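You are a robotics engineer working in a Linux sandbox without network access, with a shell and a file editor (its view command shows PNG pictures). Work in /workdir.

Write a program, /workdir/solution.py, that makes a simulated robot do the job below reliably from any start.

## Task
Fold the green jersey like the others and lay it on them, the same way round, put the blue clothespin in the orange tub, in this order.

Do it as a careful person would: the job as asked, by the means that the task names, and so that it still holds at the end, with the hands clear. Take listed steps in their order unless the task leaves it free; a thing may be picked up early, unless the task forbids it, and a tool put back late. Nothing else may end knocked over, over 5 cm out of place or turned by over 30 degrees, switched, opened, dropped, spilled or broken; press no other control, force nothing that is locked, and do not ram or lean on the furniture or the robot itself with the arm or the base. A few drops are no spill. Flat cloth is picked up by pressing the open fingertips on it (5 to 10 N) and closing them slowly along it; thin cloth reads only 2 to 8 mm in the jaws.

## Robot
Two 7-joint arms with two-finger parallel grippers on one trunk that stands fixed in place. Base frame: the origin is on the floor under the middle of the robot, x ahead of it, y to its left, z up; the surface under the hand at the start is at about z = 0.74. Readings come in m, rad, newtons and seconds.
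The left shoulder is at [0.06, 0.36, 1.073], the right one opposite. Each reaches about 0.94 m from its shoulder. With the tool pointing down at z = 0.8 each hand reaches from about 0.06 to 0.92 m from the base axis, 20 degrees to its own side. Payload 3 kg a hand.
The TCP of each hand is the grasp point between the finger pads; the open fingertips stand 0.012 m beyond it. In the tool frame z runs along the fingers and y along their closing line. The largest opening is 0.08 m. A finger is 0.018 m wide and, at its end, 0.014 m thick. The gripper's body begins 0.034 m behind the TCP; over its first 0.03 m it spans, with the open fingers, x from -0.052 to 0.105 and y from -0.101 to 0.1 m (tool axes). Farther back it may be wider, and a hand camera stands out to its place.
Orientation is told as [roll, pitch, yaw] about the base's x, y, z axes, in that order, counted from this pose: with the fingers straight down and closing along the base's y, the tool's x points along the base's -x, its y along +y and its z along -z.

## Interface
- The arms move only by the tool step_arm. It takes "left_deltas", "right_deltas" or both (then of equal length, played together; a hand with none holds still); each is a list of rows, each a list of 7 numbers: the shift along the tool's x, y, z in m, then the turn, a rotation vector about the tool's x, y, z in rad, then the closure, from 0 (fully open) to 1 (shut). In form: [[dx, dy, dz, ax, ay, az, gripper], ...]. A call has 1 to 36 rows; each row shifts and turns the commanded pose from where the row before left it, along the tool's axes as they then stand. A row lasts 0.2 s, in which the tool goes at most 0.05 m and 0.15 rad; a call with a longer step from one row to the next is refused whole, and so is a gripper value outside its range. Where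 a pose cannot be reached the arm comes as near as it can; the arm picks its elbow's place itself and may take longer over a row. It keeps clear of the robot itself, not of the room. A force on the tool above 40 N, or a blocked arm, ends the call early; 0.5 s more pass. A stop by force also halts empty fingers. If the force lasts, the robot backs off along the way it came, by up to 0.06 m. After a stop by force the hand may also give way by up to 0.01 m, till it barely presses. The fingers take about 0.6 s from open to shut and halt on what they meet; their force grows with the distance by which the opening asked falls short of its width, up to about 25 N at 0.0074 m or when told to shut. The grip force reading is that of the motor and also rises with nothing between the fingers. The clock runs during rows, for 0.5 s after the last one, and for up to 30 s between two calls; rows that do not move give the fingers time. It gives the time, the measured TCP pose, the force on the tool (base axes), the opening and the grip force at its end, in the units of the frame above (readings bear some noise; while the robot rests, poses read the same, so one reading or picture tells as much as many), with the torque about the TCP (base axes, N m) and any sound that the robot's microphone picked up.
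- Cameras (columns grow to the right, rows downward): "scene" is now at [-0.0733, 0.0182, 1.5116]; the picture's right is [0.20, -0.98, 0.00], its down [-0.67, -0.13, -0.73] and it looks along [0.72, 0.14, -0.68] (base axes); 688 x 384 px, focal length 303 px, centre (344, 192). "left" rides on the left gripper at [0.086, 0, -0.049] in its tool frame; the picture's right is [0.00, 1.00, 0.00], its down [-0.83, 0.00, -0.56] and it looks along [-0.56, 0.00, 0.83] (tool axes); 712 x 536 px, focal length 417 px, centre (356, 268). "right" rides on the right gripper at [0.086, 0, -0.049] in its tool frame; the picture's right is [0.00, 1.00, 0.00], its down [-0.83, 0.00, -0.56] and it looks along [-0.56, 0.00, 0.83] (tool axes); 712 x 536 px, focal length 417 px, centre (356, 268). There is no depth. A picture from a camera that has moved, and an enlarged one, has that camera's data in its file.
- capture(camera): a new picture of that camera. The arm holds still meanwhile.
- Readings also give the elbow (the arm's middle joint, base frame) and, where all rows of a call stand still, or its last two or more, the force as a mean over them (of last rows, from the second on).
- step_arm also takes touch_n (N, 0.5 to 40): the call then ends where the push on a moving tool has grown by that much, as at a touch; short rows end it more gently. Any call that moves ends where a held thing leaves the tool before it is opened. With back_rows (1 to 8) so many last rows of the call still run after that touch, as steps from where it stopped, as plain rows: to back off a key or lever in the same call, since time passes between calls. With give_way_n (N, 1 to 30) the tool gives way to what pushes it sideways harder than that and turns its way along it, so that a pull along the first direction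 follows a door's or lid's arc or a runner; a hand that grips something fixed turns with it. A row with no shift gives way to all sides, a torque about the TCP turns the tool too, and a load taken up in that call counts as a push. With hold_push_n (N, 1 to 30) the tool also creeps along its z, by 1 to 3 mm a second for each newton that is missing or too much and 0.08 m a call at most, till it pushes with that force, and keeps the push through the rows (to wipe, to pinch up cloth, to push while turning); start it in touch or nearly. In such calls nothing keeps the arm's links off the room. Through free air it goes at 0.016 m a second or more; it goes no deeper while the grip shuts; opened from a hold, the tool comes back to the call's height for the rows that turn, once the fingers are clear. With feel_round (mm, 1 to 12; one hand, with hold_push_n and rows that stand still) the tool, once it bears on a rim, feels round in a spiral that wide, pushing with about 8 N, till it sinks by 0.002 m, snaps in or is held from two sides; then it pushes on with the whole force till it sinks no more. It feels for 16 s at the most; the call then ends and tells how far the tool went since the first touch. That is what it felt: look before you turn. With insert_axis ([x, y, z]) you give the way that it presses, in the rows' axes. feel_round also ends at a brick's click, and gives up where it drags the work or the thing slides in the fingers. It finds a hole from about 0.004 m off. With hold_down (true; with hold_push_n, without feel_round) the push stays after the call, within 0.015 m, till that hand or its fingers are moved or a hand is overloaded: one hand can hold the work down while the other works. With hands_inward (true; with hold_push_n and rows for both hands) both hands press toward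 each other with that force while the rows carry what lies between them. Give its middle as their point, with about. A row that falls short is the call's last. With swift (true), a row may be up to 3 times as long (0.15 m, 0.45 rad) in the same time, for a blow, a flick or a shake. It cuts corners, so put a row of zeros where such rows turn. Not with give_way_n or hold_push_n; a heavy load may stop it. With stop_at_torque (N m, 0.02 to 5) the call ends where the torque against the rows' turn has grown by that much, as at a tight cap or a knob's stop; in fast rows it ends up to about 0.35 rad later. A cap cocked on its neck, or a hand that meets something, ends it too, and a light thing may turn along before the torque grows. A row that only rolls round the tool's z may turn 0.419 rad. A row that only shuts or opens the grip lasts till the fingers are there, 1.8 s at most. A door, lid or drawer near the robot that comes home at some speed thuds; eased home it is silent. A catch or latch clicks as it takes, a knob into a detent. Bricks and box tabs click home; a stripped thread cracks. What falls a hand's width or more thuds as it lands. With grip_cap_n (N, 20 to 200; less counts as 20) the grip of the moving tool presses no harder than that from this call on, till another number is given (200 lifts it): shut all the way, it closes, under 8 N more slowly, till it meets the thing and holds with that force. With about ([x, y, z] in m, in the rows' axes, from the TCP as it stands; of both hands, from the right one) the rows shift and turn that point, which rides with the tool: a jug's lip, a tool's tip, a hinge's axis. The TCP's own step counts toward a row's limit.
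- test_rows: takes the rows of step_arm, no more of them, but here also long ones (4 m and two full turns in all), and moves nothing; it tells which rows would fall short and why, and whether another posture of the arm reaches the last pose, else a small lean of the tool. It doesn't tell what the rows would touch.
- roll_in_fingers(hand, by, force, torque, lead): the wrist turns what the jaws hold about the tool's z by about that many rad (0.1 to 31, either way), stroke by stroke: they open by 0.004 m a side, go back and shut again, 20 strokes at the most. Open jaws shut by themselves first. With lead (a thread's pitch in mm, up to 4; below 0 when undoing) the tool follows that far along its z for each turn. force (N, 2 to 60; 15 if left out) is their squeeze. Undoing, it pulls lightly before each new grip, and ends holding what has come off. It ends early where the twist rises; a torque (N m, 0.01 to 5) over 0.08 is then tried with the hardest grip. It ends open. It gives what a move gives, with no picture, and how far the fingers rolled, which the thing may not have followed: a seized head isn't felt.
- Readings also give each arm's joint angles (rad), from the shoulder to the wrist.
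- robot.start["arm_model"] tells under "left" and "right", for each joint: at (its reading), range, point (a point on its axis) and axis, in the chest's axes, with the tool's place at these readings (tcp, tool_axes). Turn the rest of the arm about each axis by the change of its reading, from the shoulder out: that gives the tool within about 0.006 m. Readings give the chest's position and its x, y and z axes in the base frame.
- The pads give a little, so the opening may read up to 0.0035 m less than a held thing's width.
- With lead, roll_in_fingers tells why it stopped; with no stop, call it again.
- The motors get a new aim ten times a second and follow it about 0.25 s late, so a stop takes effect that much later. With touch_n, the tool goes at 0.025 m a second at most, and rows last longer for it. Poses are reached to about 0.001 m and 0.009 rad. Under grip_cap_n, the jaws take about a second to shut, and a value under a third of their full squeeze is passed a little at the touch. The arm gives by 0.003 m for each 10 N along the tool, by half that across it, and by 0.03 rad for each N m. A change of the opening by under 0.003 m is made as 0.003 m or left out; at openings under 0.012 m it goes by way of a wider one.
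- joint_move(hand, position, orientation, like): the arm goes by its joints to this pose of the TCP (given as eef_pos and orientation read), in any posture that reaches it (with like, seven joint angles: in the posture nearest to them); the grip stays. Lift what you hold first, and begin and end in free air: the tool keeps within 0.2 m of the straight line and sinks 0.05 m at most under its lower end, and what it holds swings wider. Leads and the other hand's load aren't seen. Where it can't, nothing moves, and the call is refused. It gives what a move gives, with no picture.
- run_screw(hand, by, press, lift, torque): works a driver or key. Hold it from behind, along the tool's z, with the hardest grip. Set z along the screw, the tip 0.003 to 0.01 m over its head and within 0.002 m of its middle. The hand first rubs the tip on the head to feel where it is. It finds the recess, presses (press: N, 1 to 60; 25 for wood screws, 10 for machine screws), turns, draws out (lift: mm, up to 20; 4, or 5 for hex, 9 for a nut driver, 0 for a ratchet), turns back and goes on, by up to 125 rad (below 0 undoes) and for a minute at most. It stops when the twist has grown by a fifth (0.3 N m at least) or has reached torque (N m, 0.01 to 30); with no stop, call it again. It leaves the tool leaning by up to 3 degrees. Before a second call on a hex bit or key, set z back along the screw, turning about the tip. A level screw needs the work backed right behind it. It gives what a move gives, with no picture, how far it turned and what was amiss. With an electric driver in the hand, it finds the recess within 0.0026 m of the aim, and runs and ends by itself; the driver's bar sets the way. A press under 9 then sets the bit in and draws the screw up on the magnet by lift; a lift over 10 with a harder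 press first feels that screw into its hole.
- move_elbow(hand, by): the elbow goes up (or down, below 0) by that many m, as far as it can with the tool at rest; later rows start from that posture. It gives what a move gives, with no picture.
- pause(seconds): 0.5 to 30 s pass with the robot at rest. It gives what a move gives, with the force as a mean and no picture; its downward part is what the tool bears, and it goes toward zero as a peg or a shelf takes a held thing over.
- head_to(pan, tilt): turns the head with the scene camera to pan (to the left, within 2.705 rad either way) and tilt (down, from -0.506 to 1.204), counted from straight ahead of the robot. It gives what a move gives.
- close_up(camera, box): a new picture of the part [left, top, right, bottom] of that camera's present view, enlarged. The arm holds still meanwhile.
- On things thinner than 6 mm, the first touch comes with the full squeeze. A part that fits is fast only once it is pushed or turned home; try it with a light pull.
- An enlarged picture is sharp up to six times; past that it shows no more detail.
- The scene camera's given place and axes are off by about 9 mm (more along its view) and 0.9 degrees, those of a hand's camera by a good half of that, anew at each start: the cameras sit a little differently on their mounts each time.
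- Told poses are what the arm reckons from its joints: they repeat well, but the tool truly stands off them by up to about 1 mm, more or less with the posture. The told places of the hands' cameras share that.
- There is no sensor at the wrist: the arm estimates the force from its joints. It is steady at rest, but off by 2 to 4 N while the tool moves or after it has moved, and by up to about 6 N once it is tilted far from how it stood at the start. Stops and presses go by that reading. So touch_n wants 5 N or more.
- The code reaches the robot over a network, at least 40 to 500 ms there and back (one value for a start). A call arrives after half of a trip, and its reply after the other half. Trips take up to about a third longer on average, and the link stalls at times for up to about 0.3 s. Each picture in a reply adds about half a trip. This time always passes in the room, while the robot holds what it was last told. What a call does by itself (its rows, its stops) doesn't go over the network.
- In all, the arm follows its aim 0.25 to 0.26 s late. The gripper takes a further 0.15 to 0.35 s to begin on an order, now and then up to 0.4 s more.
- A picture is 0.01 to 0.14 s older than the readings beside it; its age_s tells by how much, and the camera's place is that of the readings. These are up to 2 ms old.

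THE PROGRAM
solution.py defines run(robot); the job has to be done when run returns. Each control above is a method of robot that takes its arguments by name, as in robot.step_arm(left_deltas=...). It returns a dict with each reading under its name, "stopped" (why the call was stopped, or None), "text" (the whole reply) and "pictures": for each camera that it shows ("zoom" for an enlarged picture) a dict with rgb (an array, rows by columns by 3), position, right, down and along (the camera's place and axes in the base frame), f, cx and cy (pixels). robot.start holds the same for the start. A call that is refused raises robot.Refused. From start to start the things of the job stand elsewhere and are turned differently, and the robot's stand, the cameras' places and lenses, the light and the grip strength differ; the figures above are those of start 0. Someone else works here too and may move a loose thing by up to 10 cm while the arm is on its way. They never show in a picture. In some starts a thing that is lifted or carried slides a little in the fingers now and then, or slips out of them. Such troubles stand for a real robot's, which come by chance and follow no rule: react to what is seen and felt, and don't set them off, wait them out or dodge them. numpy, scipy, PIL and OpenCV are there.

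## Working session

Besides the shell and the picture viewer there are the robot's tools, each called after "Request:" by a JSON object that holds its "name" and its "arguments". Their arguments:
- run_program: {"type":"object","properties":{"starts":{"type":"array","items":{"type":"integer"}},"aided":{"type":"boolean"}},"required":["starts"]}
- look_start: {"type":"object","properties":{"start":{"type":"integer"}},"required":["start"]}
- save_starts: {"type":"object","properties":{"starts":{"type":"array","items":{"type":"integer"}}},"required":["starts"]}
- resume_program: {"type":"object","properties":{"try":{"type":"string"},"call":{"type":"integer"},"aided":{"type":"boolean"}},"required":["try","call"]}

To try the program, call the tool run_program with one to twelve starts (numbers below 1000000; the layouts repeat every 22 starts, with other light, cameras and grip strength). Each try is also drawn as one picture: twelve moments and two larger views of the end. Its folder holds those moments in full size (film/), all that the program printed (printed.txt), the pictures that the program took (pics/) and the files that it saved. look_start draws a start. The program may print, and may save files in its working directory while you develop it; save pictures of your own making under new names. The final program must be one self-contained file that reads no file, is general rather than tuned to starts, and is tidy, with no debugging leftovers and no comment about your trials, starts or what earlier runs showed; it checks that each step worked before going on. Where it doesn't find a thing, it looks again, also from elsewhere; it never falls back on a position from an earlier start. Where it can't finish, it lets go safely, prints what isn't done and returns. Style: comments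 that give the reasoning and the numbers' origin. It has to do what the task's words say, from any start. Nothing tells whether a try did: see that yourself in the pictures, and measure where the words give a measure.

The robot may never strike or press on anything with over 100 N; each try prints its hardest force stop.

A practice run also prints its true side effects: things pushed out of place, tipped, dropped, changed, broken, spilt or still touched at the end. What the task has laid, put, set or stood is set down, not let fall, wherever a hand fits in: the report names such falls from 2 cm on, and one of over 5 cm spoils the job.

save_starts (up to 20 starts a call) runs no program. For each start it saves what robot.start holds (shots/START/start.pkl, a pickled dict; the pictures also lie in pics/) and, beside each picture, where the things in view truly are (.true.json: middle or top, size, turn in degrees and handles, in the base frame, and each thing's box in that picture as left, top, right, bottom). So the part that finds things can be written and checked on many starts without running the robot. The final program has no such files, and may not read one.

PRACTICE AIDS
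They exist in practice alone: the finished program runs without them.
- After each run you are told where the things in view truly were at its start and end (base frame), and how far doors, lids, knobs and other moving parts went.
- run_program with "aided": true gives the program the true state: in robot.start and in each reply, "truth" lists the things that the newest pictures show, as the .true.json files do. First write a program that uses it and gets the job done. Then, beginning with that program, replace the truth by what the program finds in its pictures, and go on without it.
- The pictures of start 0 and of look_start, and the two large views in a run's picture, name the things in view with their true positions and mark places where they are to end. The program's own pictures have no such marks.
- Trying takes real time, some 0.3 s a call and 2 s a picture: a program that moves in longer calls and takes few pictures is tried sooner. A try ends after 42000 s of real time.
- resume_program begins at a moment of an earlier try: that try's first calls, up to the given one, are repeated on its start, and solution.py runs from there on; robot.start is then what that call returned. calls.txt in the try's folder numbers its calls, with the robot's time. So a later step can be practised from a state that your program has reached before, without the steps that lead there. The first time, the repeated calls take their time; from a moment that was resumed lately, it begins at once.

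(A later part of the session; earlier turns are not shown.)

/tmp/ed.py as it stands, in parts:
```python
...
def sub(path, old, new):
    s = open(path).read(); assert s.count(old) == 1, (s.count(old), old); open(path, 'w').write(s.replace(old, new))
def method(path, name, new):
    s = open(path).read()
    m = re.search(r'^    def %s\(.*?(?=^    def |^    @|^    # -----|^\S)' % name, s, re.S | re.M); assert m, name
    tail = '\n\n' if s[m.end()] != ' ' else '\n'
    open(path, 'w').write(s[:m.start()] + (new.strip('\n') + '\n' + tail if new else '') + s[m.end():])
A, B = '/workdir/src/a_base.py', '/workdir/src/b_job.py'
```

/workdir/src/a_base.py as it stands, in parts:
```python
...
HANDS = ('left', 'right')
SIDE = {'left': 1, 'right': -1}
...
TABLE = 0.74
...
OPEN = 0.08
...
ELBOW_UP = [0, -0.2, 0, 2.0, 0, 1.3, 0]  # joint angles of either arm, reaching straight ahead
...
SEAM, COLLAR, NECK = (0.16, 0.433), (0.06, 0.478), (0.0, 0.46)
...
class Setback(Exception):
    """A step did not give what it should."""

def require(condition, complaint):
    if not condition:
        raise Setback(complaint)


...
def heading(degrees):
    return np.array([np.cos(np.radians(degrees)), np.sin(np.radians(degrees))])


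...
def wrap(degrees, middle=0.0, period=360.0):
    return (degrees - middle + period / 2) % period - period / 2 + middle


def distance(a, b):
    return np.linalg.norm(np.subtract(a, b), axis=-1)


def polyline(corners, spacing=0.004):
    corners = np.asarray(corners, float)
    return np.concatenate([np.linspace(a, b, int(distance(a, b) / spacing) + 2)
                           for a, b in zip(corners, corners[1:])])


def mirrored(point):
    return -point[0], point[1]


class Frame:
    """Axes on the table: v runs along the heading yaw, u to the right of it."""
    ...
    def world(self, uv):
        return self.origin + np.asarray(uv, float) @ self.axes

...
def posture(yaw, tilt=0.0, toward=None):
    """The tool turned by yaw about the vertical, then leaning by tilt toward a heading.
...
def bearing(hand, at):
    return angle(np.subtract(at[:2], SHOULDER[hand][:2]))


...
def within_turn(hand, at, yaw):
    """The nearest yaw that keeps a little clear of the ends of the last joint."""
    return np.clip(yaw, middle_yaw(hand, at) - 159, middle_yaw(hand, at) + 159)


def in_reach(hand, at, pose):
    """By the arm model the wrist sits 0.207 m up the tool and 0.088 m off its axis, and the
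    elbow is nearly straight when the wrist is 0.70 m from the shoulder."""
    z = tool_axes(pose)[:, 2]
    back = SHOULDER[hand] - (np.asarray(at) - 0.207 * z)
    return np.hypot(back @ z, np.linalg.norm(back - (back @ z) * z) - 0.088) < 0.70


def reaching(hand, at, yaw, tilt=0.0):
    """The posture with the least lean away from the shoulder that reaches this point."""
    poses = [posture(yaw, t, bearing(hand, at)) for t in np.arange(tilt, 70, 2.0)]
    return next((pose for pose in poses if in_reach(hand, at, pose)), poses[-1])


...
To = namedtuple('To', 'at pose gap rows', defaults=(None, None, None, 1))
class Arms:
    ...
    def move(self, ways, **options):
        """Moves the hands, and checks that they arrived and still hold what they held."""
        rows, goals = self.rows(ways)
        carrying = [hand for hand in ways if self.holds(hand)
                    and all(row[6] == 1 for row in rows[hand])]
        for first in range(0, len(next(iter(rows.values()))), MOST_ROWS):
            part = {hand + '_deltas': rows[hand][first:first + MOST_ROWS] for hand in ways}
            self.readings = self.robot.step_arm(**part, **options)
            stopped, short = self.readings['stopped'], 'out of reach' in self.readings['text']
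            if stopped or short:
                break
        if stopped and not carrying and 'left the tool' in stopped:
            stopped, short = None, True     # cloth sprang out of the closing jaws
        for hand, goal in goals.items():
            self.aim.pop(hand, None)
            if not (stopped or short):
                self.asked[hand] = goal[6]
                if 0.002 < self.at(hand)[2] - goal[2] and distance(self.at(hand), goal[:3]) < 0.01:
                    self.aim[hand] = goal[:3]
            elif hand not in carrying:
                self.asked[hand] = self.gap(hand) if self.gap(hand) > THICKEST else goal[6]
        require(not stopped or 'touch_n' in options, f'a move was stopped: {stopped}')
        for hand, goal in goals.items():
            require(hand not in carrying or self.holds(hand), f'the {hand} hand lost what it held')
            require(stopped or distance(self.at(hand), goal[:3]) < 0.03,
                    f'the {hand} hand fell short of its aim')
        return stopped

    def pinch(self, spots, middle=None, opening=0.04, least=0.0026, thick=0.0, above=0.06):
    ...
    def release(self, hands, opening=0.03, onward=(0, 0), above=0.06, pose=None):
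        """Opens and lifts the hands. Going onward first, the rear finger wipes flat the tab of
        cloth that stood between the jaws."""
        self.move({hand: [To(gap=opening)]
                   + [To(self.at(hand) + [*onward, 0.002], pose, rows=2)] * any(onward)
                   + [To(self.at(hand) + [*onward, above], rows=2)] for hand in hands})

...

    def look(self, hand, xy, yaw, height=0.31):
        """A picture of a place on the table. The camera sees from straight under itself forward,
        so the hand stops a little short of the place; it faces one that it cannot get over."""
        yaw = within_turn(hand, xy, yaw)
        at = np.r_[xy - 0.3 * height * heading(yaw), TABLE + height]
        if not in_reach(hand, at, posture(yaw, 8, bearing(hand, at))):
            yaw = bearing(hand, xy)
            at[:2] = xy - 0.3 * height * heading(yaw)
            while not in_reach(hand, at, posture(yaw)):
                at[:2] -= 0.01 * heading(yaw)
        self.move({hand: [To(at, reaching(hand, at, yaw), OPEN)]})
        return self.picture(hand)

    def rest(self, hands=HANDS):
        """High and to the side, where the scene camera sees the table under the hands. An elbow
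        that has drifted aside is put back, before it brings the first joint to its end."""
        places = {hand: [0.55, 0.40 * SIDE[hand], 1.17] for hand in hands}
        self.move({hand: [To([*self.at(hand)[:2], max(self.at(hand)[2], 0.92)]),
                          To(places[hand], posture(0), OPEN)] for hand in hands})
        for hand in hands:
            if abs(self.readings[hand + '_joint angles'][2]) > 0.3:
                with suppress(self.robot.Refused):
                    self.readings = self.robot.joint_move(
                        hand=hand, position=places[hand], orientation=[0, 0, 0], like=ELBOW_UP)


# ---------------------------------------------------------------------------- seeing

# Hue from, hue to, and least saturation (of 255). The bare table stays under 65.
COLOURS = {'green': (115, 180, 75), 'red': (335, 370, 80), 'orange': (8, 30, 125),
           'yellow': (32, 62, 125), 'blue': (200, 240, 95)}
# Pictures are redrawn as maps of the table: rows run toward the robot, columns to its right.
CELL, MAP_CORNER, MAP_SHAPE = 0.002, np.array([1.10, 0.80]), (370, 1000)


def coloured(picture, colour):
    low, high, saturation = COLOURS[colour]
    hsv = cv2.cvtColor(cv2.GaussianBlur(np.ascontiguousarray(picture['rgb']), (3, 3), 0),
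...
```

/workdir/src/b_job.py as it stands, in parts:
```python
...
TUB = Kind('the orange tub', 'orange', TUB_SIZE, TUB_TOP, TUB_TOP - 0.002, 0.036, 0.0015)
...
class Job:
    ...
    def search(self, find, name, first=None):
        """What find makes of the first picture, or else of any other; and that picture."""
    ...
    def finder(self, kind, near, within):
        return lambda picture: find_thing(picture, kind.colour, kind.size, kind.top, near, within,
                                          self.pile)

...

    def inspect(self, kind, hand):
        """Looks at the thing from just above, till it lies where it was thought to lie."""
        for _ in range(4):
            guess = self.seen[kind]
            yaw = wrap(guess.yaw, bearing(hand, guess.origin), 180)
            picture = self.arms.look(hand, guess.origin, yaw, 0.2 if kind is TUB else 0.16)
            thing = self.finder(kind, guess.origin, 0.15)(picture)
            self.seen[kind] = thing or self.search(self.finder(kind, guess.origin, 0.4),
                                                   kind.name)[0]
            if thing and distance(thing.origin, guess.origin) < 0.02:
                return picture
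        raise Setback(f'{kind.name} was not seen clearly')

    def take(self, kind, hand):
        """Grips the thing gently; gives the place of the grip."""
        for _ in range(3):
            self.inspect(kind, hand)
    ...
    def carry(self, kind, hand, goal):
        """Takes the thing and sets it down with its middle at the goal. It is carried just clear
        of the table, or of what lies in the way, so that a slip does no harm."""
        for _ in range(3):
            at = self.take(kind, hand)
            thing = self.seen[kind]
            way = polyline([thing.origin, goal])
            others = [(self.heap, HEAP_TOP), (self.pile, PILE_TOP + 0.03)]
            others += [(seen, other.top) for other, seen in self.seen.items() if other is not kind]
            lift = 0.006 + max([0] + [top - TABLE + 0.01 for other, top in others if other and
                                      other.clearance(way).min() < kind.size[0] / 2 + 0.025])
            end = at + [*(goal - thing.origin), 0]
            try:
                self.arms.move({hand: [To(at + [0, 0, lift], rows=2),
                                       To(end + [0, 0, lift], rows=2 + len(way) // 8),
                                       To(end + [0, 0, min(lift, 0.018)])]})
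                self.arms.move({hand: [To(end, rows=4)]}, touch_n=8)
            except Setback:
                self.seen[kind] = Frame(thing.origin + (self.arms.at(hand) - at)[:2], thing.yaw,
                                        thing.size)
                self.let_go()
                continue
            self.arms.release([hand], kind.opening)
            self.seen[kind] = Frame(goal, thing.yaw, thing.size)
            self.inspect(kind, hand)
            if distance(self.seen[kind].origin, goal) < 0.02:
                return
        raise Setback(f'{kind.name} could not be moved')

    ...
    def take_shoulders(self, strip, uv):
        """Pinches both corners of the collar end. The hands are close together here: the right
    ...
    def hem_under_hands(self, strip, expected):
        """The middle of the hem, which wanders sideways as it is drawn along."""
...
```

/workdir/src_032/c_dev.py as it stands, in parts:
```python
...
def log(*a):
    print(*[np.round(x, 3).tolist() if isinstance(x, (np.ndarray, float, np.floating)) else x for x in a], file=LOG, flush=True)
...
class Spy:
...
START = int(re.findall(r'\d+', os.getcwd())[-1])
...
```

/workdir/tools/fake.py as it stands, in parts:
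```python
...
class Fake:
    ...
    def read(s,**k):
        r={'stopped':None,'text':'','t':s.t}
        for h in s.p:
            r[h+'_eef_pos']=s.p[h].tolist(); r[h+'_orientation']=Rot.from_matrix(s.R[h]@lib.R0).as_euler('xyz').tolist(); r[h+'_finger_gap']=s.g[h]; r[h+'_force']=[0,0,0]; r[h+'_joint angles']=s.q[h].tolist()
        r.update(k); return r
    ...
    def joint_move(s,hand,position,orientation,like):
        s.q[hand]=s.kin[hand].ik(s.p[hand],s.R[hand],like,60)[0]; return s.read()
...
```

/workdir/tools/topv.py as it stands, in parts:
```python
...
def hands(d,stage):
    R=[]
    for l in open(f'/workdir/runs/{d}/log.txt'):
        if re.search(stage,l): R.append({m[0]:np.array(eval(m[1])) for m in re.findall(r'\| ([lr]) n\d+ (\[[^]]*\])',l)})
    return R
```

View /tmp/m2.png

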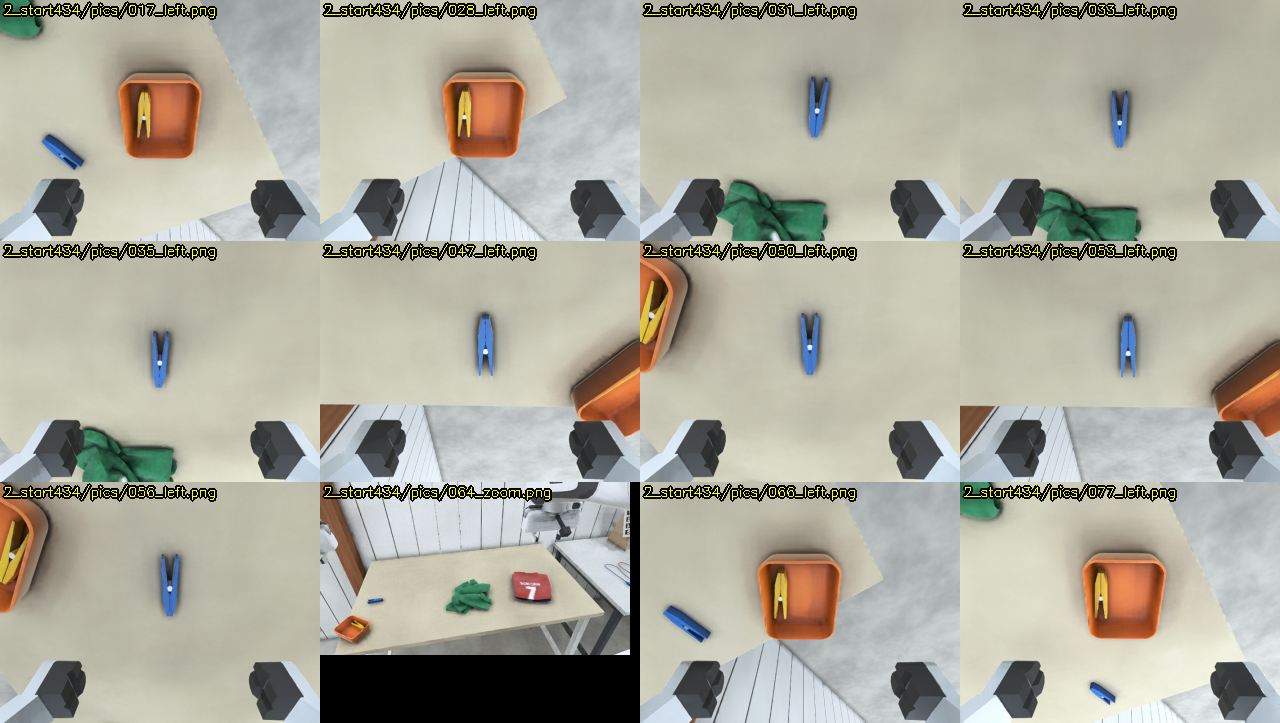

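```bash
cd /workdir; python3 - <<'E'
exec(open('/workdir/tools/ed.py').read())
sub(A, '''def require(condition, complaint):
    if not condition:
        raise Setback(complaint)
''', '''class FellShort(Setback):
    """An arm could not follow its way."""


def require(condition, complaint, kind=Setback):
    if not condition:
        raise kind(complaint)
''')
sub(A, '''            require(hand not in carrying or self.holds(hand), f'the {hand} hand lost what it held')
            require(stopped or distance(self.at(hand), goal[:3]) < 0.03,
                    f'the {hand} hand fell short of its aim')
''', '''            require(hand not in carrying or self.holds(hand), f'the {hand} hand lost what it held')
        for hand, goal in goals.items():
            require(stopped or distance(self.at(hand), goal[:3]) < 0.03,
                    f'the {hand} hand fell short of its aim', FellShort)
''')
method(A, 'look', '''
    def look(self, hand, xy, yaw, height=0.31):
        """A picture of a place on the table. The camera sees from straight under itself forward,
        so the hand stops a little short of the place; it faces one that it cannot get over."""
        yaw = within_turn(hand, xy, yaw)
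        at = np.r_[xy - 0.3 * height * heading(yaw), TABLE + height]
        if not in_reach(hand, at, posture(yaw, 8, bearing(hand, at))):
            yaw = bearing(hand, xy)
            at[:2] = xy - 0.3 * height * heading(yaw)
            while not in_reach(hand, at, posture(yaw)):
                at[:2] -= 0.01 * heading(yaw)
        self.travel({hand: [To(at, reaching(hand, at, yaw), OPEN)]})
        return self.picture(hand)

    def travel(self, ways):
        """Moves empty hands through free air; if an arm gets stuck, anew from the rest."""
        try:
            self.move(ways)
        except FellShort:
            self.rest(list(ways))
            self.move(ways)
''')
method(A, 'rest', '''
    def rest(self, hands=HANDS):
        """High and to the side, where the scene camera sees the table under the hands. A wrist
        that has turned over, or an elbow that has drifted aside, runs against the end of a joint
        sooner or later; such an arm is put right by its joints."""
        places = {hand: [0.55, 0.40 * SIDE[hand], 1.17] for hand in hands}

        def away(hand):
            return distance(self.at(hand), places[hand]) > 0.03

        # An arm that is stuck halts the other one too, so each then goes by itself.
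        for group in [hands] + [[hand] for hand in hands] * (len(hands) > 1):
            if group is hands or away(*group):
                with suppress(FellShort):
                    self.move({hand: [To([*self.at(hand)[:2], max(self.at(hand)[2], 0.92)]),
                                      To(places[hand], posture(0), OPEN)] for hand in group})
        for hand in hands:
            joints = self.readings[hand + '_joint angles']
            if away(hand) or abs(joints[2]) > 0.3 or joints[5] < 0:
                with suppress(self.robot.Refused):
                    self.readings = self.robot.joint_move(
                        hand=hand, position=places[hand], orientation=[0, 0, 0], like=ELBOW_UP)
        require(not any(map(away, hands)), 'an arm is stuck', FellShort)
''')
method(B, 'inspect', '''
    def inspect(self, kind, hand):
        """Looks at the thing from just above, till it lies where it was thought to lie. All looks
        are from one side, for the camera's error turns round with the hand."""
        yaw = bearing(hand, self.seen[kind].origin)
        for _ in range(4):
            guess = self.seen[kind]
            yaw = wrap(guess.yaw, yaw, 180)
            picture = self.arms.look(hand, guess.origin, yaw, 0.2 if kind is TUB else 0.16)
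            thing = self.finder(kind, guess.origin, 0.15)(picture)
            self.seen[kind] = thing or self.search(self.finder(kind, guess.origin, 0.4),
                                                   kind.name)[0]
            if thing and distance(thing.origin, guess.origin) < 0.02:
                return picture
        raise Setback(f'{kind.name} was not seen clearly')
''')
sub(B, "if distance(self.seen[kind].origin, goal) < 0.02:", "if distance(self.seen[kind].origin, goal) < 0.03:")
E
cat > src/p_wrist.py <<'E'

UP = 0.012
def fold_variant(self, var):
    strip, uv = self.strip()
    holds, poses = self.take_shoulders(strip, uv)
    held, length = np.mean([v for _, v in holds.values()]), uv[:, 1].max()
    def through(path, aside=0.0):
        ways = {hand: [] for hand in HANDS}
        for v, z, rows in path:
            for hand, (u, own) in holds.items():
                at = [*strip.world((u + aside, v + own - held)), z]
                pose = posture(strip.yaw + 90, 36 + 6 * (z > 0.9), -10)
                if hand == 'left':
                    pose = reaching(hand, at, poses[hand][0])
                elif v > held - 0.05:
                    pose = poses[hand]
                ways[hand].append(To(at, pose, rows=rows))
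        self.arms.move(ways)
    pull = max(0.0, self.front - 0.61 - strip.origin[1] - 0.10)
    hem = 0.10 + pull
    through([(held, 0.95, 5), (held + pull, 0.95, 1 + int(pull / 0.025)), (hem + length / 2, 0.935, 5), (hem + 0.15, 0.905, 4)])
    aside, hem = self.hem_under_hands(strip, hem)
    aside -= np.mean([u for u, _ in holds.values()])
    end = hem + length - held + 0.012
    through([(end + 0.05, 0.85, 4), (end + 0.012, 0.80, 3), (end, 0.775, 3)], aside)
    Q = lambda: np.round(self.arms.readings['right_joint angles'], 2).tolist()
    note = [Q()]
    wipe = -0.055 * heading(strip.yaw)
    p1, p2 = VARS[var]
    try:
        self.arms.release(['right'], onward=wipe, above=0.008, pose=p1 and posture(strip.yaw + 90, *p1)); note.append(Q())
        at = self.arms.at('right')
        self.arms.move({'right': [To(at + [-0.035, -0.025, 0.008]), To(at + [-0.04, -0.11, 0.04], posture(175, *p2))]}); note.append(Q())
        self.arms.release(['left'], onward=wipe, pose=reaching('left', self.arms.at('left') + [*wipe, 0], poses['left'][0]))
        x, y = strip.world((aside, hem + length / 4))
        self.arms.move({'right': [To([x - 0.03, y - 0.3, 1.0], posture(150))], 'left': [To([self.arms.at('left')[0], y + 0.05, 0.98])]}); note.append('OK')
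    finally:
        log('RESULT', var, *note)
VARS = {0: (None, (22, -40)), 1: ((28, -20), (14, -40)), 2: ((28, 5), (14, 5)), 3: (None, (18, 20)), 4: ((28, -10), (12, -10)), 5: ((32, -30), (22, -60))}
def run(robot):
    spy = Spy(robot); J = Job(spy); A = J.arms
    rows, at = A.rows, A.at
    def lifted(ways):
        A.at = at
        r, now = rows({h: [w if w.at is None else w._replace(at=np.add(w.at, [0, 0, UP])) for w in W] for h, W in ways.items()})
        A.at = low
        for g in now.values(): g[2] -= UP
        return r, now
    low = lambda h: at(h) - [0, 0, UP]
    A.rows, A.at = lifted, low
    A.holds = lambda h: A.asked[h] == 0
    A.gap = lambda h: max(0.006, A.readings[h + '_finger_gap'])
    jm = spy.joint_move
    spy.joint_move = lambda **k: jm(**dict(k, position=list(np.add(k['position'], [0, 0, UP]))))
    front, hem, width, wander, yaw = CASES[(START - 13) // 22 % 12]
    log('CASE', front, hem, width, wander, yaw)
    J.front, J.hem, J.width, J.attempt = front, hem, width, 1
    J.pile = Frame((0.79, -0.6), -10, np.array([0.205, 0.23]))
    A.rest(); A.picture = lambda *a: None
    st = Frame((front + 0.012 + 0.103, hem), 90 + yaw); w = width / 2
    O = polyline([[w, 0], [w, .46], COLLAR, NECK, mirrored(COLLAR), [-w, .46], [-w, 0], [w, 0]], 0.002)
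    J.cloth = lambda *a: (st.world(O), None)
    J.hem_under_hands = lambda s, e: (wander, e - 0.005)
    for var in WHICH:
        try:
            fold_variant(J, var)
        except Setback:
            with suppress(Setback): A.move({h: [To(gap=0.04)] for h in HANDS})
        with suppress(Setback):
            A.rest()
        log('RESTED', np.round(A.readings['right_joint angles'], 2).tolist(), A.at('right'))
    raise RuntimeError('dry run only')
WHICH = [0, 1, 2, 3, 4, 5]
CASES = [(0.51, -0.24, 0.2, 0, 0), (0.51, -0.30, 0.2, -0.015, 0), (0.51, -0.32, 0.206, 0.015, 0), (0.51, -0.32, 0.2, -0.03, 0), (0.51, -0.24, 0.2, 0, 3), (0.51, -0.24, 0.2, 0, -3),
         (0.50, -0.24, 0.19, -0.02, 0), (0.51, -0.34, 0.19, 0.03, 0), (0.51, -0.12, 0.19, 0.02, 0), (0.56, -0.32, 0.19, 0.03, 0), (0.56, -0.24, 0.19, -0.015, 0), (0.56, -0.32, 0.21, 0.0, -3)]
E
./make.sh c_dev.py p_wrist.py
```

```text
1781 /workdir/solution.py
```

Request:
{"name": "run_program", "arguments": {"starts": [13,35,57,79,101,123,145,167,189,211,233,255], "aided": true}}

```text
start 13: the program crashed; ended at 244 s after 85 calls; force stops 0; side effects: none; picture: runs/033_start13/film.png
truly, at the start (base frame, m): green soccer jersey middle [0.737, -0.436, 0.766], its own corners (two of the hem, then the upper outer ends) [[0.693, -0.476, 0.746], [0.702, -0.424, 0.742], [0.757, -0.464, 0.741], [0.686, -0.299, 0.747]], the middle of its top edge [0.761, -0.386, 0.742], 20% lying open; blue clothespin middle [0.722, -0.023, 0.748], turned -95.0 degrees; pin tub top [0.66, -0.169, 0.744], turned -82.0 degrees; orange tub middle [0.66, -0.169, 0.76], turned -82.0 degrees; yellow clothespin middle [0.683, -0.165, 0.752], turned -86.0 degrees
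truly, at the end (base frame, m): green soccer jersey middle [0.737, -0.436, 0.766], its own corners (two of the hem, then the upper outer ends) [[0.693, -0.476, 0.746], [0.702, -0.424, 0.742], [0.757, -0.464, 0.741], [0.686, -0.299, 0.747]], the middle of its top edge [0.761, -0.386, 0.742], 20% lying open; blue clothespin middle [0.722, -0.023, 0.748], turned -95.0 degrees; pin tub top [0.647, -0.208, 0.744], turned -95.0 degrees
Traceback (most recent call last):
  File "solution.py", line 1778, in run
    raise RuntimeError('dry run only')
RuntimeError: dry run only

start 35: the program crashed; ended at 239 s after 87 calls; force stops 0; side effects: none; picture: runs/033_start35/film.png
truly, at the start (base frame, m): green soccer jersey middle [0.737, -0.436, 0.766], its own corners (two of the hem, then the upper outer ends) [[0.693, -0.476, 0.746], [0.702, -0.424, 0.742], [0.757, -0.464, 0.741], [0.686, -0.299, 0.747]], the middle of its top edge [0.761, -0.386, 0.742], 20% lying open; blue clothespin middle [0.722, -0.023, 0.748], turned -95.0 degrees; pin tub top [0.66, -0.169, 0.744], turned -82.0 degrees; orange tub middle [0.66, -0.169, 0.76], turned -82.0 degrees; yellow clothespin middle [0.683, -0.165, 0.752], turned -86.0 degrees
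truly, at the end (base frame, m): green soccer jersey middle [0.737, -0.436, 0.766], its own corners (two of the hem, then the upper outer ends) [[0.693, -0.476, 0.746], [0.702, -0.424, 0.742], [0.757, -0.464, 0.741], [0.686, -0.299, 0.747]], the middle of its top edge [0.761, -0.386, 0.742], 20% lying open; blue clothespin middle [0.722, -0.023, 0.748], turned -95.0 degrees; pin tub top [0.648, -0.211, 0.744], turned -94.0 degrees
Traceback (most recent call last):
  File "solution.py", line 1778, in run
    raise RuntimeError('dry run only')
RuntimeError: dry run only

start 57: the program crashed; ended at 234 s after 85 calls; force stops 0; side effects: none; picture: runs/033_start57/film.png
truly, at the start (base frame, m): green soccer jersey middle [0.737, -0.436, 0.766], its own corners (two of the hem, then the upper outer ends) [[0.693, -0.476, 0.746], [0.702, -0.424, 0.742], [0.757, -0.464, 0.741], [0.686, -0.299, 0.747]], the middle of its top edge [0.761, -0.386, 0.742], 20% lying open; blue clothespin middle [0.722, -0.023, 0.748], turned -95.0 degrees; pin tub top [0.66, -0.169, 0.744], turned -82.0 degrees
truly, at the end (base frame, m): green soccer jersey middle [0.737, -0.436, 0.766], its own corners (two of the hem, then the upper outer ends) [[0.693, -0.476, 0.746], [0.702, -0.424, 0.742], [0.757, -0.464, 0.741], [0.686, -0.299, 0.747]], the middle of its top edge [0.761, -0.386, 0.742], 20% lying open; blue clothespin middle [0.722, -0.023, 0.748], turned -95.0 degrees; pin tub top [0.66, -0.169, 0.744], turned -82.0 degrees
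Traceback (most recent call last):
  File "solution.py", line 1778, in run
    raise RuntimeError('dry run only')
RuntimeError: dry run only

start 79: the program crashed; ended at 228 s after 87 calls; force stops 0; side effects: none; picture: runs/033_start79/film.png
truly, at the start (base frame, m): green soccer jersey middle [0.737, -0.436, 0.766], its own corners (two of the hem, then the upper outer ends) [[0.693, -0.476, 0.746], [0.702, -0.424, 0.742], [0.757, -0.464, 0.741], [0.686, -0.299, 0.747]], the middle of its top edge [0.761, -0.386, 0.742], 20% lying open; blue clothespin middle [0.722, -0.023, 0.748], turned -95.0 degrees; pin tub top [0.66, -0.169, 0.744], turned -82.0 degrees; orange tub middle [0.66, -0.169, 0.76], turned -82.0 degrees; yellow clothespin middle [0.683, -0.165, 0.752], turned -86.0 degrees
truly, at the end (base frame, m): green soccer jersey middle [0.737, -0.436, 0.766], its own corners (two of the hem, then the upper outer ends) [[0.693, -0.476, 0.746], [0.702, -0.424, 0.742], [0.757, -0.464, 0.741], [0.686, -0.299, 0.747]], the middle of its top edge [0.761, -0.386, 0.742], 20% lying open; blue clothespin middle [0.722, -0.023, 0.748], turned -95.0 degrees; pin tub top [0.652, -0.212, 0.744], turned -90.0 degrees
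Traceback (most recent call last):
  File "solution.py", line 1778, in run
    raise RuntimeError('dry run only')
RuntimeError: dry run only

start 101: the program crashed; ended at 227 s after 85 calls; force stops 0; side effects: none; picture: runs/033_start101/film.png
truly, at the start (base frame, m): green soccer jersey middle [0.737, -0.436, 0.766], its own corners (two of the hem, then the upper outer ends) [[0.693, -0.476, 0.746], [0.702, -0.424, 0.742], [0.757, -0.464, 0.741], [0.686, -0.299, 0.747]], the middle of its top edge [0.761, -0.386, 0.742], 20% lying open; blue clothespin middle [0.722, -0.023, 0.748], turned -95.0 degrees; pin tub top [0.66, -0.169, 0.744], turned -82.0 degrees; orange tub middle [0.66, -0.169, 0.76], turned -82.0 degrees; yellow clothespin middle [0.683, -0.165, 0.752], turned -86.0 degrees
truly, at the end (base frame, m): green soccer jersey middle [0.737, -0.436, 0.766], its own corners (two of the hem, then the upper outer ends) [[0.693, -0.476, 0.746], [0.702, -0.424, 0.742], [0.757, -0.464, 0.741], [0.686, -0.299, 0.747]], the middle of its top edge [0.761, -0.386, 0.742], 20% lying open; blue clothespin middle [0.722, -0.023, 0.748], turned -95.0 degrees; pin tub top [0.65, -0.206, 0.744], turned -93.0 degrees
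Traceback (most recent call last):
  File "solution.py", line 1778, in run
    raise RuntimeError('dry run only')
RuntimeError: dry run only

start 123: the program crashed; ended at 237 s after 85 calls; force stops 0; side effects: none; picture: runs/033_start123/film.png
truly, at the start (base frame, m): green soccer jersey middle [0.737, -0.436, 0.766], its own corners (two of the hem, then the upper outer ends) [[0.693, -0.476, 0.746], [0.702, -0.424, 0.742], [0.757, -0.464, 0.741], [0.686, -0.299, 0.747]], the middle of its top edge [0.761, -0.386, 0.742], 20% lying open; blue clothespin middle [0.722, -0.023, 0.748], turned -95.0 degrees; pin tub top [0.66, -0.169, 0.744], turned -82.0 degrees
truly, at the end (base frame, m): green soccer jersey middle [0.737, -0.436, 0.766], its own corners (two of the hem, then the upper outer ends) [[0.693, -0.476, 0.746], [0.702, -0.424, 0.742], [0.757, -0.464, 0.741], [0.686, -0.299, 0.747]], the middle of its top edge [0.761, -0.386, 0.742], 20% lying open; blue clothespin middle [0.669, -0.029, 0.748], turned -98.0 degrees; pin tub top [0.653, -0.177, 0.744], turned -85.0 degrees
Traceback (most recent call last):
  File "solution.py", line 1778, in run
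    raise RuntimeError('dry run only')
RuntimeError: dry run only

start 145: the program crashed; ended at 222 s after 87 calls; force stops 0; side effects: pin tub was pushed out of place; picture: runs/033_start145/film.png
truly, at the start (base frame, m): green soccer jersey middle [0.737, -0.436, 0.766], its own corners (two of the hem, then the upper outer ends) [[0.693, -0.476, 0.746], [0.702, -0.424, 0.742], [0.757, -0.464, 0.741], [0.686, -0.299, 0.747]], the middle of its top edge [0.761, -0.386, 0.742], 20% lying open; blue clothespin middle [0.722, -0.023, 0.748], turned -95.0 degrees; pin tub top [0.66, -0.169, 0.744], turned -82.0 degrees; orange tub middle [0.66, -0.169, 0.76], turned -82.0 degrees; yellow clothespin middle [0.683, -0.165, 0.752], turned -86.0 degrees
truly, at the end (base frame, m): green soccer jersey middle [0.737, -0.436, 0.766], its own corners (two of the hem, then the upper outer ends) [[0.693, -0.476, 0.746], [0.702, -0.424, 0.742], [0.757, -0.464, 0.741], [0.686, -0.299, 0.747]], the middle of its top edge [0.761, -0.386, 0.742], 20% lying open; blue clothespin middle [0.722, -0.023, 0.748], turned -95.0 degrees; pin tub top [0.652, -0.224, 0.744], turned -90.0 degrees
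Traceback (most recent call last):
  File "solution.py", line 1778, in run
    raise RuntimeError('dry run only')
RuntimeError: dry run only

start 167: the program crashed; ended at 233 s after 87 calls; force stops 0; side effects: none; picture: runs/033_start167/film.png
truly, at the start (base frame, m): green soccer jersey middle [0.737, -0.436, 0.766], its own corners (two of the hem, then the upper outer ends) [[0.693, -0.476, 0.746], [0.702, -0.424, 0.742], [0.757, -0.464, 0.741], [0.686, -0.299, 0.747]], the middle of its top edge [0.761, -0.386, 0.742], 20% lying open; blue clothespin middle [0.722, -0.023, 0.748], turned -95.0 degrees; pin tub top [0.66, -0.169, 0.744], turned -82.0 degrees; orange tub middle [0.66, -0.169, 0.76], turned -82.0 degrees; yellow clothespin middle [0.683, -0.165, 0.752], turned -86.0 degrees
truly, at the end (base frame, m): green soccer jersey middle [0.737, -0.436, 0.766], its own corners (two of the hem, then the upper outer ends) [[0.693, -0.476, 0.746], [0.702, -0.424, 0.742], [0.757, -0.464, 0.741], [0.686, -0.299, 0.747]], the middle of its top edge [0.761, -0.386, 0.742], 20% lying open; blue clothespin middle [0.722, -0.023, 0.748], turned -95.0 degrees; pin tub top [0.66, -0.169, 0.744], turned -82.0 degrees
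Traceback (most recent call last):
  File "solution.py", line 1778, in run
    raise RuntimeError('dry run only')
RuntimeError: dry run only

start 189: the program crashed; ended at 209 s after 81 calls; force stops 0; side effects: none; picture: runs/033_start189/film.png
truly, at the start (base frame, m): green soccer jersey middle [0.737, -0.436, 0.766], its own corners (two of the hem, then the upper outer ends) [[0.693, -0.476, 0.746], [0.702, -0.424, 0.742], [0.757, -0.464, 0.741], [0.686, -0.299, 0.747]], the middle of its top edge [0.761, -0.386, 0.742], 20% lying open; blue clothespin middle [0.722, -0.023, 0.748], turned -95.0 degrees; pin tub top [0.66, -0.169, 0.744], turned -82.0 degrees
truly, at the end (base frame, m): green soccer jersey middle [0.737, -0.436, 0.766], its own corners (two of the hem, then the upper outer ends) [[0.693, -0.476, 0.746], [0.702, -0.424, 0.742], [0.757, -0.464, 0.741], [0.686, -0.299, 0.747]], the middle of its top edge [0.761, -0.386, 0.742], 20% lying open; blue clothespin middle [0.722, -0.023, 0.748], turned -95.0 degrees; pin tub top [0.66, -0.169, 0.744], turned -82.0 degrees
Traceback (most recent call last):
  File "solution.py", line 1778, in run
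    raise RuntimeError('dry run only')
RuntimeError: dry run only

start 211: the program crashed; ended at 224 s after 80 calls; force stops 0; side effects: none; picture: runs/033_start211/film.png
truly, at the start (base frame, m): green soccer jersey middle [0.737, -0.436, 0.766], its own corners (two of the hem, then the upper outer ends) [[0.693, -0.476, 0.746], [0.702, -0.424, 0.742], [0.757, -0.464, 0.741], [0.686, -0.299, 0.747]], the middle of its top edge [0.761, -0.386, 0.742], 20% lying open; blue clothespin middle [0.722, -0.023, 0.748], turned -95.0 degrees; pin tub top [0.66, -0.169, 0.744], turned -82.0 degrees; orange tub middle [0.66, -0.169, 0.76], turned -82.0 degrees; yellow clothespin middle [0.683, -0.165, 0.752], turned -86.0 degrees
truly, at the end (base frame, m): green soccer jersey middle [0.737, -0.436, 0.766], its own corners (two of the hem, then the upper outer ends) [[0.693, -0.476, 0.746], [0.702, -0.424, 0.742], [0.757, -0.464, 0.741], [0.686, -0.299, 0.747]], the middle of its top edge [0.761, -0.386, 0.742], 20% lying open; blue clothespin middle [0.722, -0.023, 0.748], turned -95.0 degrees; pin tub top [0.659, -0.169, 0.744], turned -81.0 degrees
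Traceback (most recent call last):
  File "solution.py", line 1778, in run
    raise RuntimeError('dry run only')
RuntimeError: dry run only

start 233: the program crashed; ended at 239 s after 83 calls; force stops 0; side effects: none; picture: runs/033_start233/film.png
truly, at the start (base frame, m): green soccer jersey middle [0.737, -0.436, 0.766], its own corners (two of the hem, then the upper outer ends) [[0.693, -0.476, 0.746], [0.702, -0.424, 0.742], [0.757, -0.464, 0.741], [0.686, -0.299, 0.747]], the middle of its top edge [0.761, -0.386, 0.742], 20% lying open; blue clothespin middle [0.722, -0.023, 0.748], turned -95.0 degrees; pin tub top [0.66, -0.169, 0.744], turned -82.0 degrees; orange tub middle [0.66, -0.169, 0.76], turned -82.0 degrees
truly, at the end (base frame, m): green soccer jersey middle [0.737, -0.436, 0.766], its own corners (two of the hem, then the upper outer ends) [[0.693, -0.476, 0.746], [0.702, -0.424, 0.742], [0.757, -0.464, 0.741], [0.686, -0.299, 0.747]], the middle of its top edge [0.761, -0.386, 0.742], 20% lying open; blue clothespin middle [0.748, -0.078, 0.748], turned -94.0 degrees; pin tub top [0.66, -0.169, 0.744], turned -82.0 degrees
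Traceback (most recent call last):
  File "solution.py", line 1778, in run
    raise RuntimeError('dry run only')
RuntimeError: dry run only

start 255: the program crashed; ended at 232 s after 85 calls; force stops 0; side effects: none; picture: runs/033_start255/film.png
truly, at the start (base frame, m): green soccer jersey middle [0.737, -0.436, 0.766], its own corners (two of the hem, then the upper outer ends) [[0.693, -0.476, 0.746], [0.702, -0.424, 0.742], [0.757, -0.464, 0.741], [0.686, -0.299, 0.747]], the middle of its top edge [0.761, -0.386, 0.742], 20% lying open; blue clothespin middle [0.722, -0.023, 0.748], turned -95.0 degrees; pin tub top [0.66, -0.169, 0.744], turned -82.0 degrees; orange tub middle [0.66, -0.169, 0.76], turned -82.0 degrees; yellow clothespin middle [0.683, -0.165, 0.752], turned -86.0 degrees
truly, at the end (base frame, m): green soccer jersey middle [0.737, -0.436, 0.766], its own corners (two of the hem, then the upper outer ends) [[0.693, -0.476, 0.746], [0.702, -0.424, 0.742], [0.757, -0.464, 0.741], [0.686, -0.299, 0.747]], the middle of its top edge [0.761, -0.386, 0.742], 20% lying open; blue clothespin middle [0.722, -0.023, 0.748], turned -95.0 degrees; pin tub top [0.66, -0.169, 0.744], turned -82.0 degrees
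Traceback (most recent call last):
  File "solution.py", line 1778, in run
    raise RuntimeError('dry run only')
RuntimeError: dry run only
```

```bash
cd /workdir; for s in 13 35 57 79 101 123 145 167 189 211 233 255; do grep -h "CASE\|RESULT\|SETBACK" runs/033_start$s/log.txt | python3 -c "
import sys,re,ast
for l in sys.stdin:
    if l.startswith('RESULT'):
        Q=[ast.literal_eval(x) for x in re.findall(r'\[[^]]*\]',l)]
        print('  ',l.split()[1],' '.join('(%.1f %.1f %.2f)'%(q[2],q[4],q[5]) for q in Q),'OK' if 'OK' in l else 'FAIL')
    else: print(l.strip()[:100])
"; done
```

```text
CASE 0.51 -0.24 0.2 0 0
   0 (-0.2 -1.7 0.33) (-0.2 -1.9 0.28) (-0.2 -1.0 0.31) OK
   1 (-0.4 -1.6 0.22) (-0.3 -1.2 0.21) (-0.0 -0.7 0.29) OK
   2 (-0.2 -1.7 0.33) (-0.2 -1.9 0.04) (0.2 -0.7 0.08) OK
SETBACK the right hand fell short of its aim
   3 (-0.3 -1.7 0.28) (-0.3 -1.9 0.24) (-0.7 -1.9 -0.39) FAIL
SETBACK the left hand fell short of its aim
SETBACK the right hand fell short of its aim
   4 (-0.3 -1.6 0.28) (-0.3 -1.5 0.14) (0.1 -0.6 0.17) OK
   5 (0.0 -1.7 0.43) (0.1 -1.4 0.49) (0.1 -0.9 0.51) OK
CASE 0.51 -0.3 0.2 -0.015 0
   0 (-0.2 -1.7 0.34) (-0.2 -1.9 0.29) (-0.3 -1.1 0.30) OK
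   1 (-0.5 -1.6 0.18) (-0.5 -1.3 0.17) (-0.1 -0.7 0.27) OK
SETBACK the right hand fell short of its aim
   2 (-0.3 -1.7 0.29) (-0.3 -2.0 0.03) (-1.0 -2.0 -0.50) FAIL
SETBACK the left hand fell short of its aim
SETBACK the right hand fell short of its aim
SETBACK the right hand fell short of its aim
   3 (-0.3 -1.7 0.28) (-0.3 -1.9 0.25) (-0.6 -2.1 -0.31) FAIL
SETBACK the left hand fell short of its aim
SETBACK the right hand fell short of its aim
   4 (-0.3 -1.7 0.30) (-0.3 -1.6 0.15) (0.1 -0.7 0.15) OK
   5 (0.1 -1.8 0.43) (0.1 -1.4 0.50) (0.1 -0.9 0.50) OK
CASE 0.51 -0.32 0.206 0.015 0
   0 (-0.1 -1.7 0.33) (-0.2 -1.8 0.28) (-0.2 -1.0 0.31) OK
   1 (-0.4 -1.6 0.21) (-0.3 -1.2 0.22) (-0.1 -0.7 0.30) OK
   2 (-0.2 -1.6 0.29) (-0.3 -1.8 0.00) (0.2 -0.7 0.10) OK
SETBACK the right hand fell short of its aim
   3 (-0.3 -1.6 0.26) (-0.3 -1.8 0.21) (-0.7 -2.0 -0.39) FAIL
SETBACK the left hand fell short of its aim
SETBACK the right hand fell short of its aim
   4 (-0.3 -1.6 0.26) (-0.3 -1.4 0.13) (0.1 -0.6 0.18) OK
   5 (0.0 -1.7 0.41) (0.1 -1.4 0.50) (0.1 -0.9 0.52) OK
CASE 0.51 -0.32 0.2 -0.03 0
   0 (-0.2 -1.7 0.35) (-0.2 -1.9 0.31) (-0.3 -1.1 0.29) OK
   1 (-0.6 -1.6 0.15) (-0.5 -1.2 0.15) (-0.2 -0.7 0.26) OK
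SETBACK the right hand fell short of its aim
   2 (-0.4 -1.7 0.27) (-0.3 -2.1 0.01) (-0.9 -2.2 -0.41) FAIL
SETBACK the left hand fell short of its aim
SETBACK the right hand fell short of its aim
SETBACK the right hand fell short of its aim
   3 (-0.3 -1.7 0.31) (-0.3 -1.9 0.28) (-0.5 -2.1 -0.26) FAIL
SETBACK the left hand fell short of its aim
SETBACK the right hand fell short of its aim
   4 (-0.3 -1.7 0.32) (-0.3 -1.6 0.16) (0.1 -0.7 0.14) OK
   5 (0.1 -1.7 0.45) (0.0 -1.4 0.50) (0.1 -0.9 0.49) OK
CASE 0.51 -0.24 0.2 0 3
   0 (-0.0 -1.7 0.39) (-0.1 -1.9 0.34) (-0.1 -1.1 0.32) OK
   1 (-0.2 -1.7 0.30) (-0.2 -1.3 0.25) (-0.1 -0.7 0.27) OK
   2 (-0.2 -1.7 0.33) (-0.2 -2.0 0.05) (0.1 -0.7 0.06) OK
SETBACK the right hand fell short of its aim
   3 (-0.2 -1.7 0.32) (-0.3 -1.9 0.26) (-0.7 -2.0 -0.34) FAIL
SETBACK the left hand fell short of its aim
SETBACK the right hand fell short of its aim
   4 (-0.2 -1.7 0.32) (-0.2 -1.6 0.15) (0.1 -0.7 0.16) OK
   5 (0.1 -1.8 0.44) (0.1 -1.4 0.49) (0.1 -0.9 0.51) OK
CASE 0.51 -0.24 0.2 0 -3
   0 (-0.2 -1.6 0.32) (-0.2 -1.8 0.27) (-0.2 -1.0 0.31) OK
   1 (-0.5 -1.5 0.17) (-0.4 -1.2 0.18) (-0.0 -0.7 0.30) OK
   2 (-0.2 -1.6 0.30) (-0.3 -1.9 0.01) (0.2 -0.7 0.09) OK
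SETBACK the right hand fell short of its aim
   3 (-0.3 -1.6 0.25) (-0.4 -1.8 0.20) (-0.7 -2.0 -0.38) FAIL
SETBACK the left hand fell short of its aim
SETBACK the right hand fell short of its aim
   4 (-0.3 -1.6 0.25) (-0.3 -1.4 0.13) (0.1 -0.7 0.17) OK
   5 (0.0 -1.7 0.41) (0.0 -1.4 0.49) (0.1 -0.9 0.52) OK
CASE 0.5 -0.24 0.19 -0.02 0
   0 (-0.1 -1.7 0.37) (-0.1 -1.9 0.32) (-0.2 -1.1 0.30) OK
   1 (-0.4 -1.7 0.24) (-0.4 -1.4 0.19) (-0.1 -0.8 0.26) OK
SETBACK the right hand fell short of its aim
   2 (-0.2 -1.7 0.32) (-0.2 -2.1 0.05) (-1.0 -2.0 -0.47) FAIL
SETBACK the left hand fell short of its aim
SETBACK the right hand fell short of its aim
SETBACK the right hand fell short of its aim
   3 (-0.3 -1.7 0.29) (-0.3 -1.9 0.26) (-0.4 -2.2 -0.26) FAIL
SETBACK the left hand fell short of its aim
SETBACK the right hand fell short of its aim
   4 (-0.3 -1.7 0.29) (-0.3 -1.6 0.13) (0.0 -0.7 0.12) OK
   5 (0.1 -1.8 0.44) (0.1 -1.4 0.48) (0.1 -0.9 0.48) OK
CASE 0.51 -0.34 0.19 0.03 0
   0 (-0.2 -1.6 0.30) (-0.2 -1.8 0.25) (-0.2 -1.0 0.32) OK
   1 (-0.4 -1.5 0.19) (-0.3 -1.2 0.22) (-0.1 -0.6 0.31) OK
   2 (-0.2 -1.6 0.26) (-0.3 -1.7 -0.01) (0.3 -0.7 0.14) OK
SETBACK the right hand fell short of its aim
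   3 (-0.3 -1.6 0.23) (-0.4 -1.8 0.17) (-0.8 -1.9 -0.50) FAIL
SETBACK the left hand fell short of its aim
SETBACK the right hand fell short of its aim
   4 (-0.3 -1.6 0.22) (-0.3 -1.3 0.12) (0.1 -0.6 0.20) OK
   5 (0.0 -1.7 0.38) (0.0 -1.3 0.49) (0.1 -0.9 0.52) OK
CASE 0.51 -0.12 0.19 0.02 0
   0 (-0.2 -1.4 0.36) (-0.3 -1.5 0.29) (-0.1 -0.8 0.42) OK
   1 (-0.3 -1.3 0.32) (-0.1 -1.1 0.35) (0.0 -0.6 0.41) OK
   2 (-0.2 -1.4 0.37) (-0.2 -1.4 0.10) (0.3 -0.8 0.19) OK
   3 (-0.2 -1.3 0.37) (-0.2 -1.5 0.30) (0.2 -0.8 0.03) OK
   4 (-0.2 -1.4 0.38) (-0.1 -1.2 0.27) (0.2 -0.6 0.27) OK
   5 (0.0 -1.4 0.46) (0.1 -1.2 0.59) (0.1 -0.8 0.63) OK
CASE 0.56 -0.32 0.19 0.03 0
   0 (-0.2 -1.3 0.30) (-0.3 -1.4 0.22) (-0.1 -0.8 0.41) OK
SETBACK the right hand fell short of its aim
   1 (-0.3 -1.2 0.24) FAIL
   2 (-0.6 -0.9 0.10) (-0.3 -0.8 -0.02) (0.1 -0.5 0.20) OK
   3 (-0.1 -1.3 0.33) (-0.2 -1.5 0.24) (0.3 -0.7 0.11) OK
   4 (-0.3 -1.2 0.26) (-0.2 -1.1 0.21) (0.2 -0.6 0.30) OK
SETBACK the right hand fell short of its aim
   5 (-0.0 -1.4 0.38) FAIL
CASE 0.56 -0.24 0.19 -0.015 0
   0 (-0.2 -1.4 0.30) (-0.3 -1.5 0.22) (-0.2 -0.9 0.37) OK
   1 (-0.4 -1.3 0.24) (-0.2 -1.0 0.30) (-0.0 -0.6 0.38) OK
   2 (-0.3 -1.4 0.28) (-0.3 -1.4 0.03) (0.2 -0.7 0.17) OK
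   3 (0.2 -1.6 0.50) (0.1 -1.7 0.43) (0.4 -1.0 0.09) OK
   4 (-0.2 -1.4 0.31) (-0.2 -1.2 0.22) (0.2 -0.6 0.25) OK
   5 (0.0 -1.5 0.42) (0.1 -1.2 0.55) (0.1 -0.8 0.59) OK
CASE 0.56 -0.32 0.21 0.0 -3
   0 (-0.1 -1.4 0.37) (-0.2 -1.5 0.29) (-0.0 -0.9 0.43) OK
   1 (-0.3 -1.3 0.26) (-0.2 -1.0 0.32) (0.0 -0.6 0.40) OK
   2 (-0.3 -1.3 0.28) (-0.2 -1.3 0.04) (0.3 -0.7 0.20) OK
   3 (0.1 -1.5 0.46) (0.1 -1.6 0.39) (0.4 -0.9 0.12) OK
   4 (-0.3 -1.2 0.26) (-0.2 -1.1 0.20) (0.2 -0.6 0.28) OK
SETBACK the left hand fell short of its aim
   5 (-0.1 -1.4 0.36) (-0.0 -1.1 0.51) (0.1 -0.8 0.61) FAIL
```

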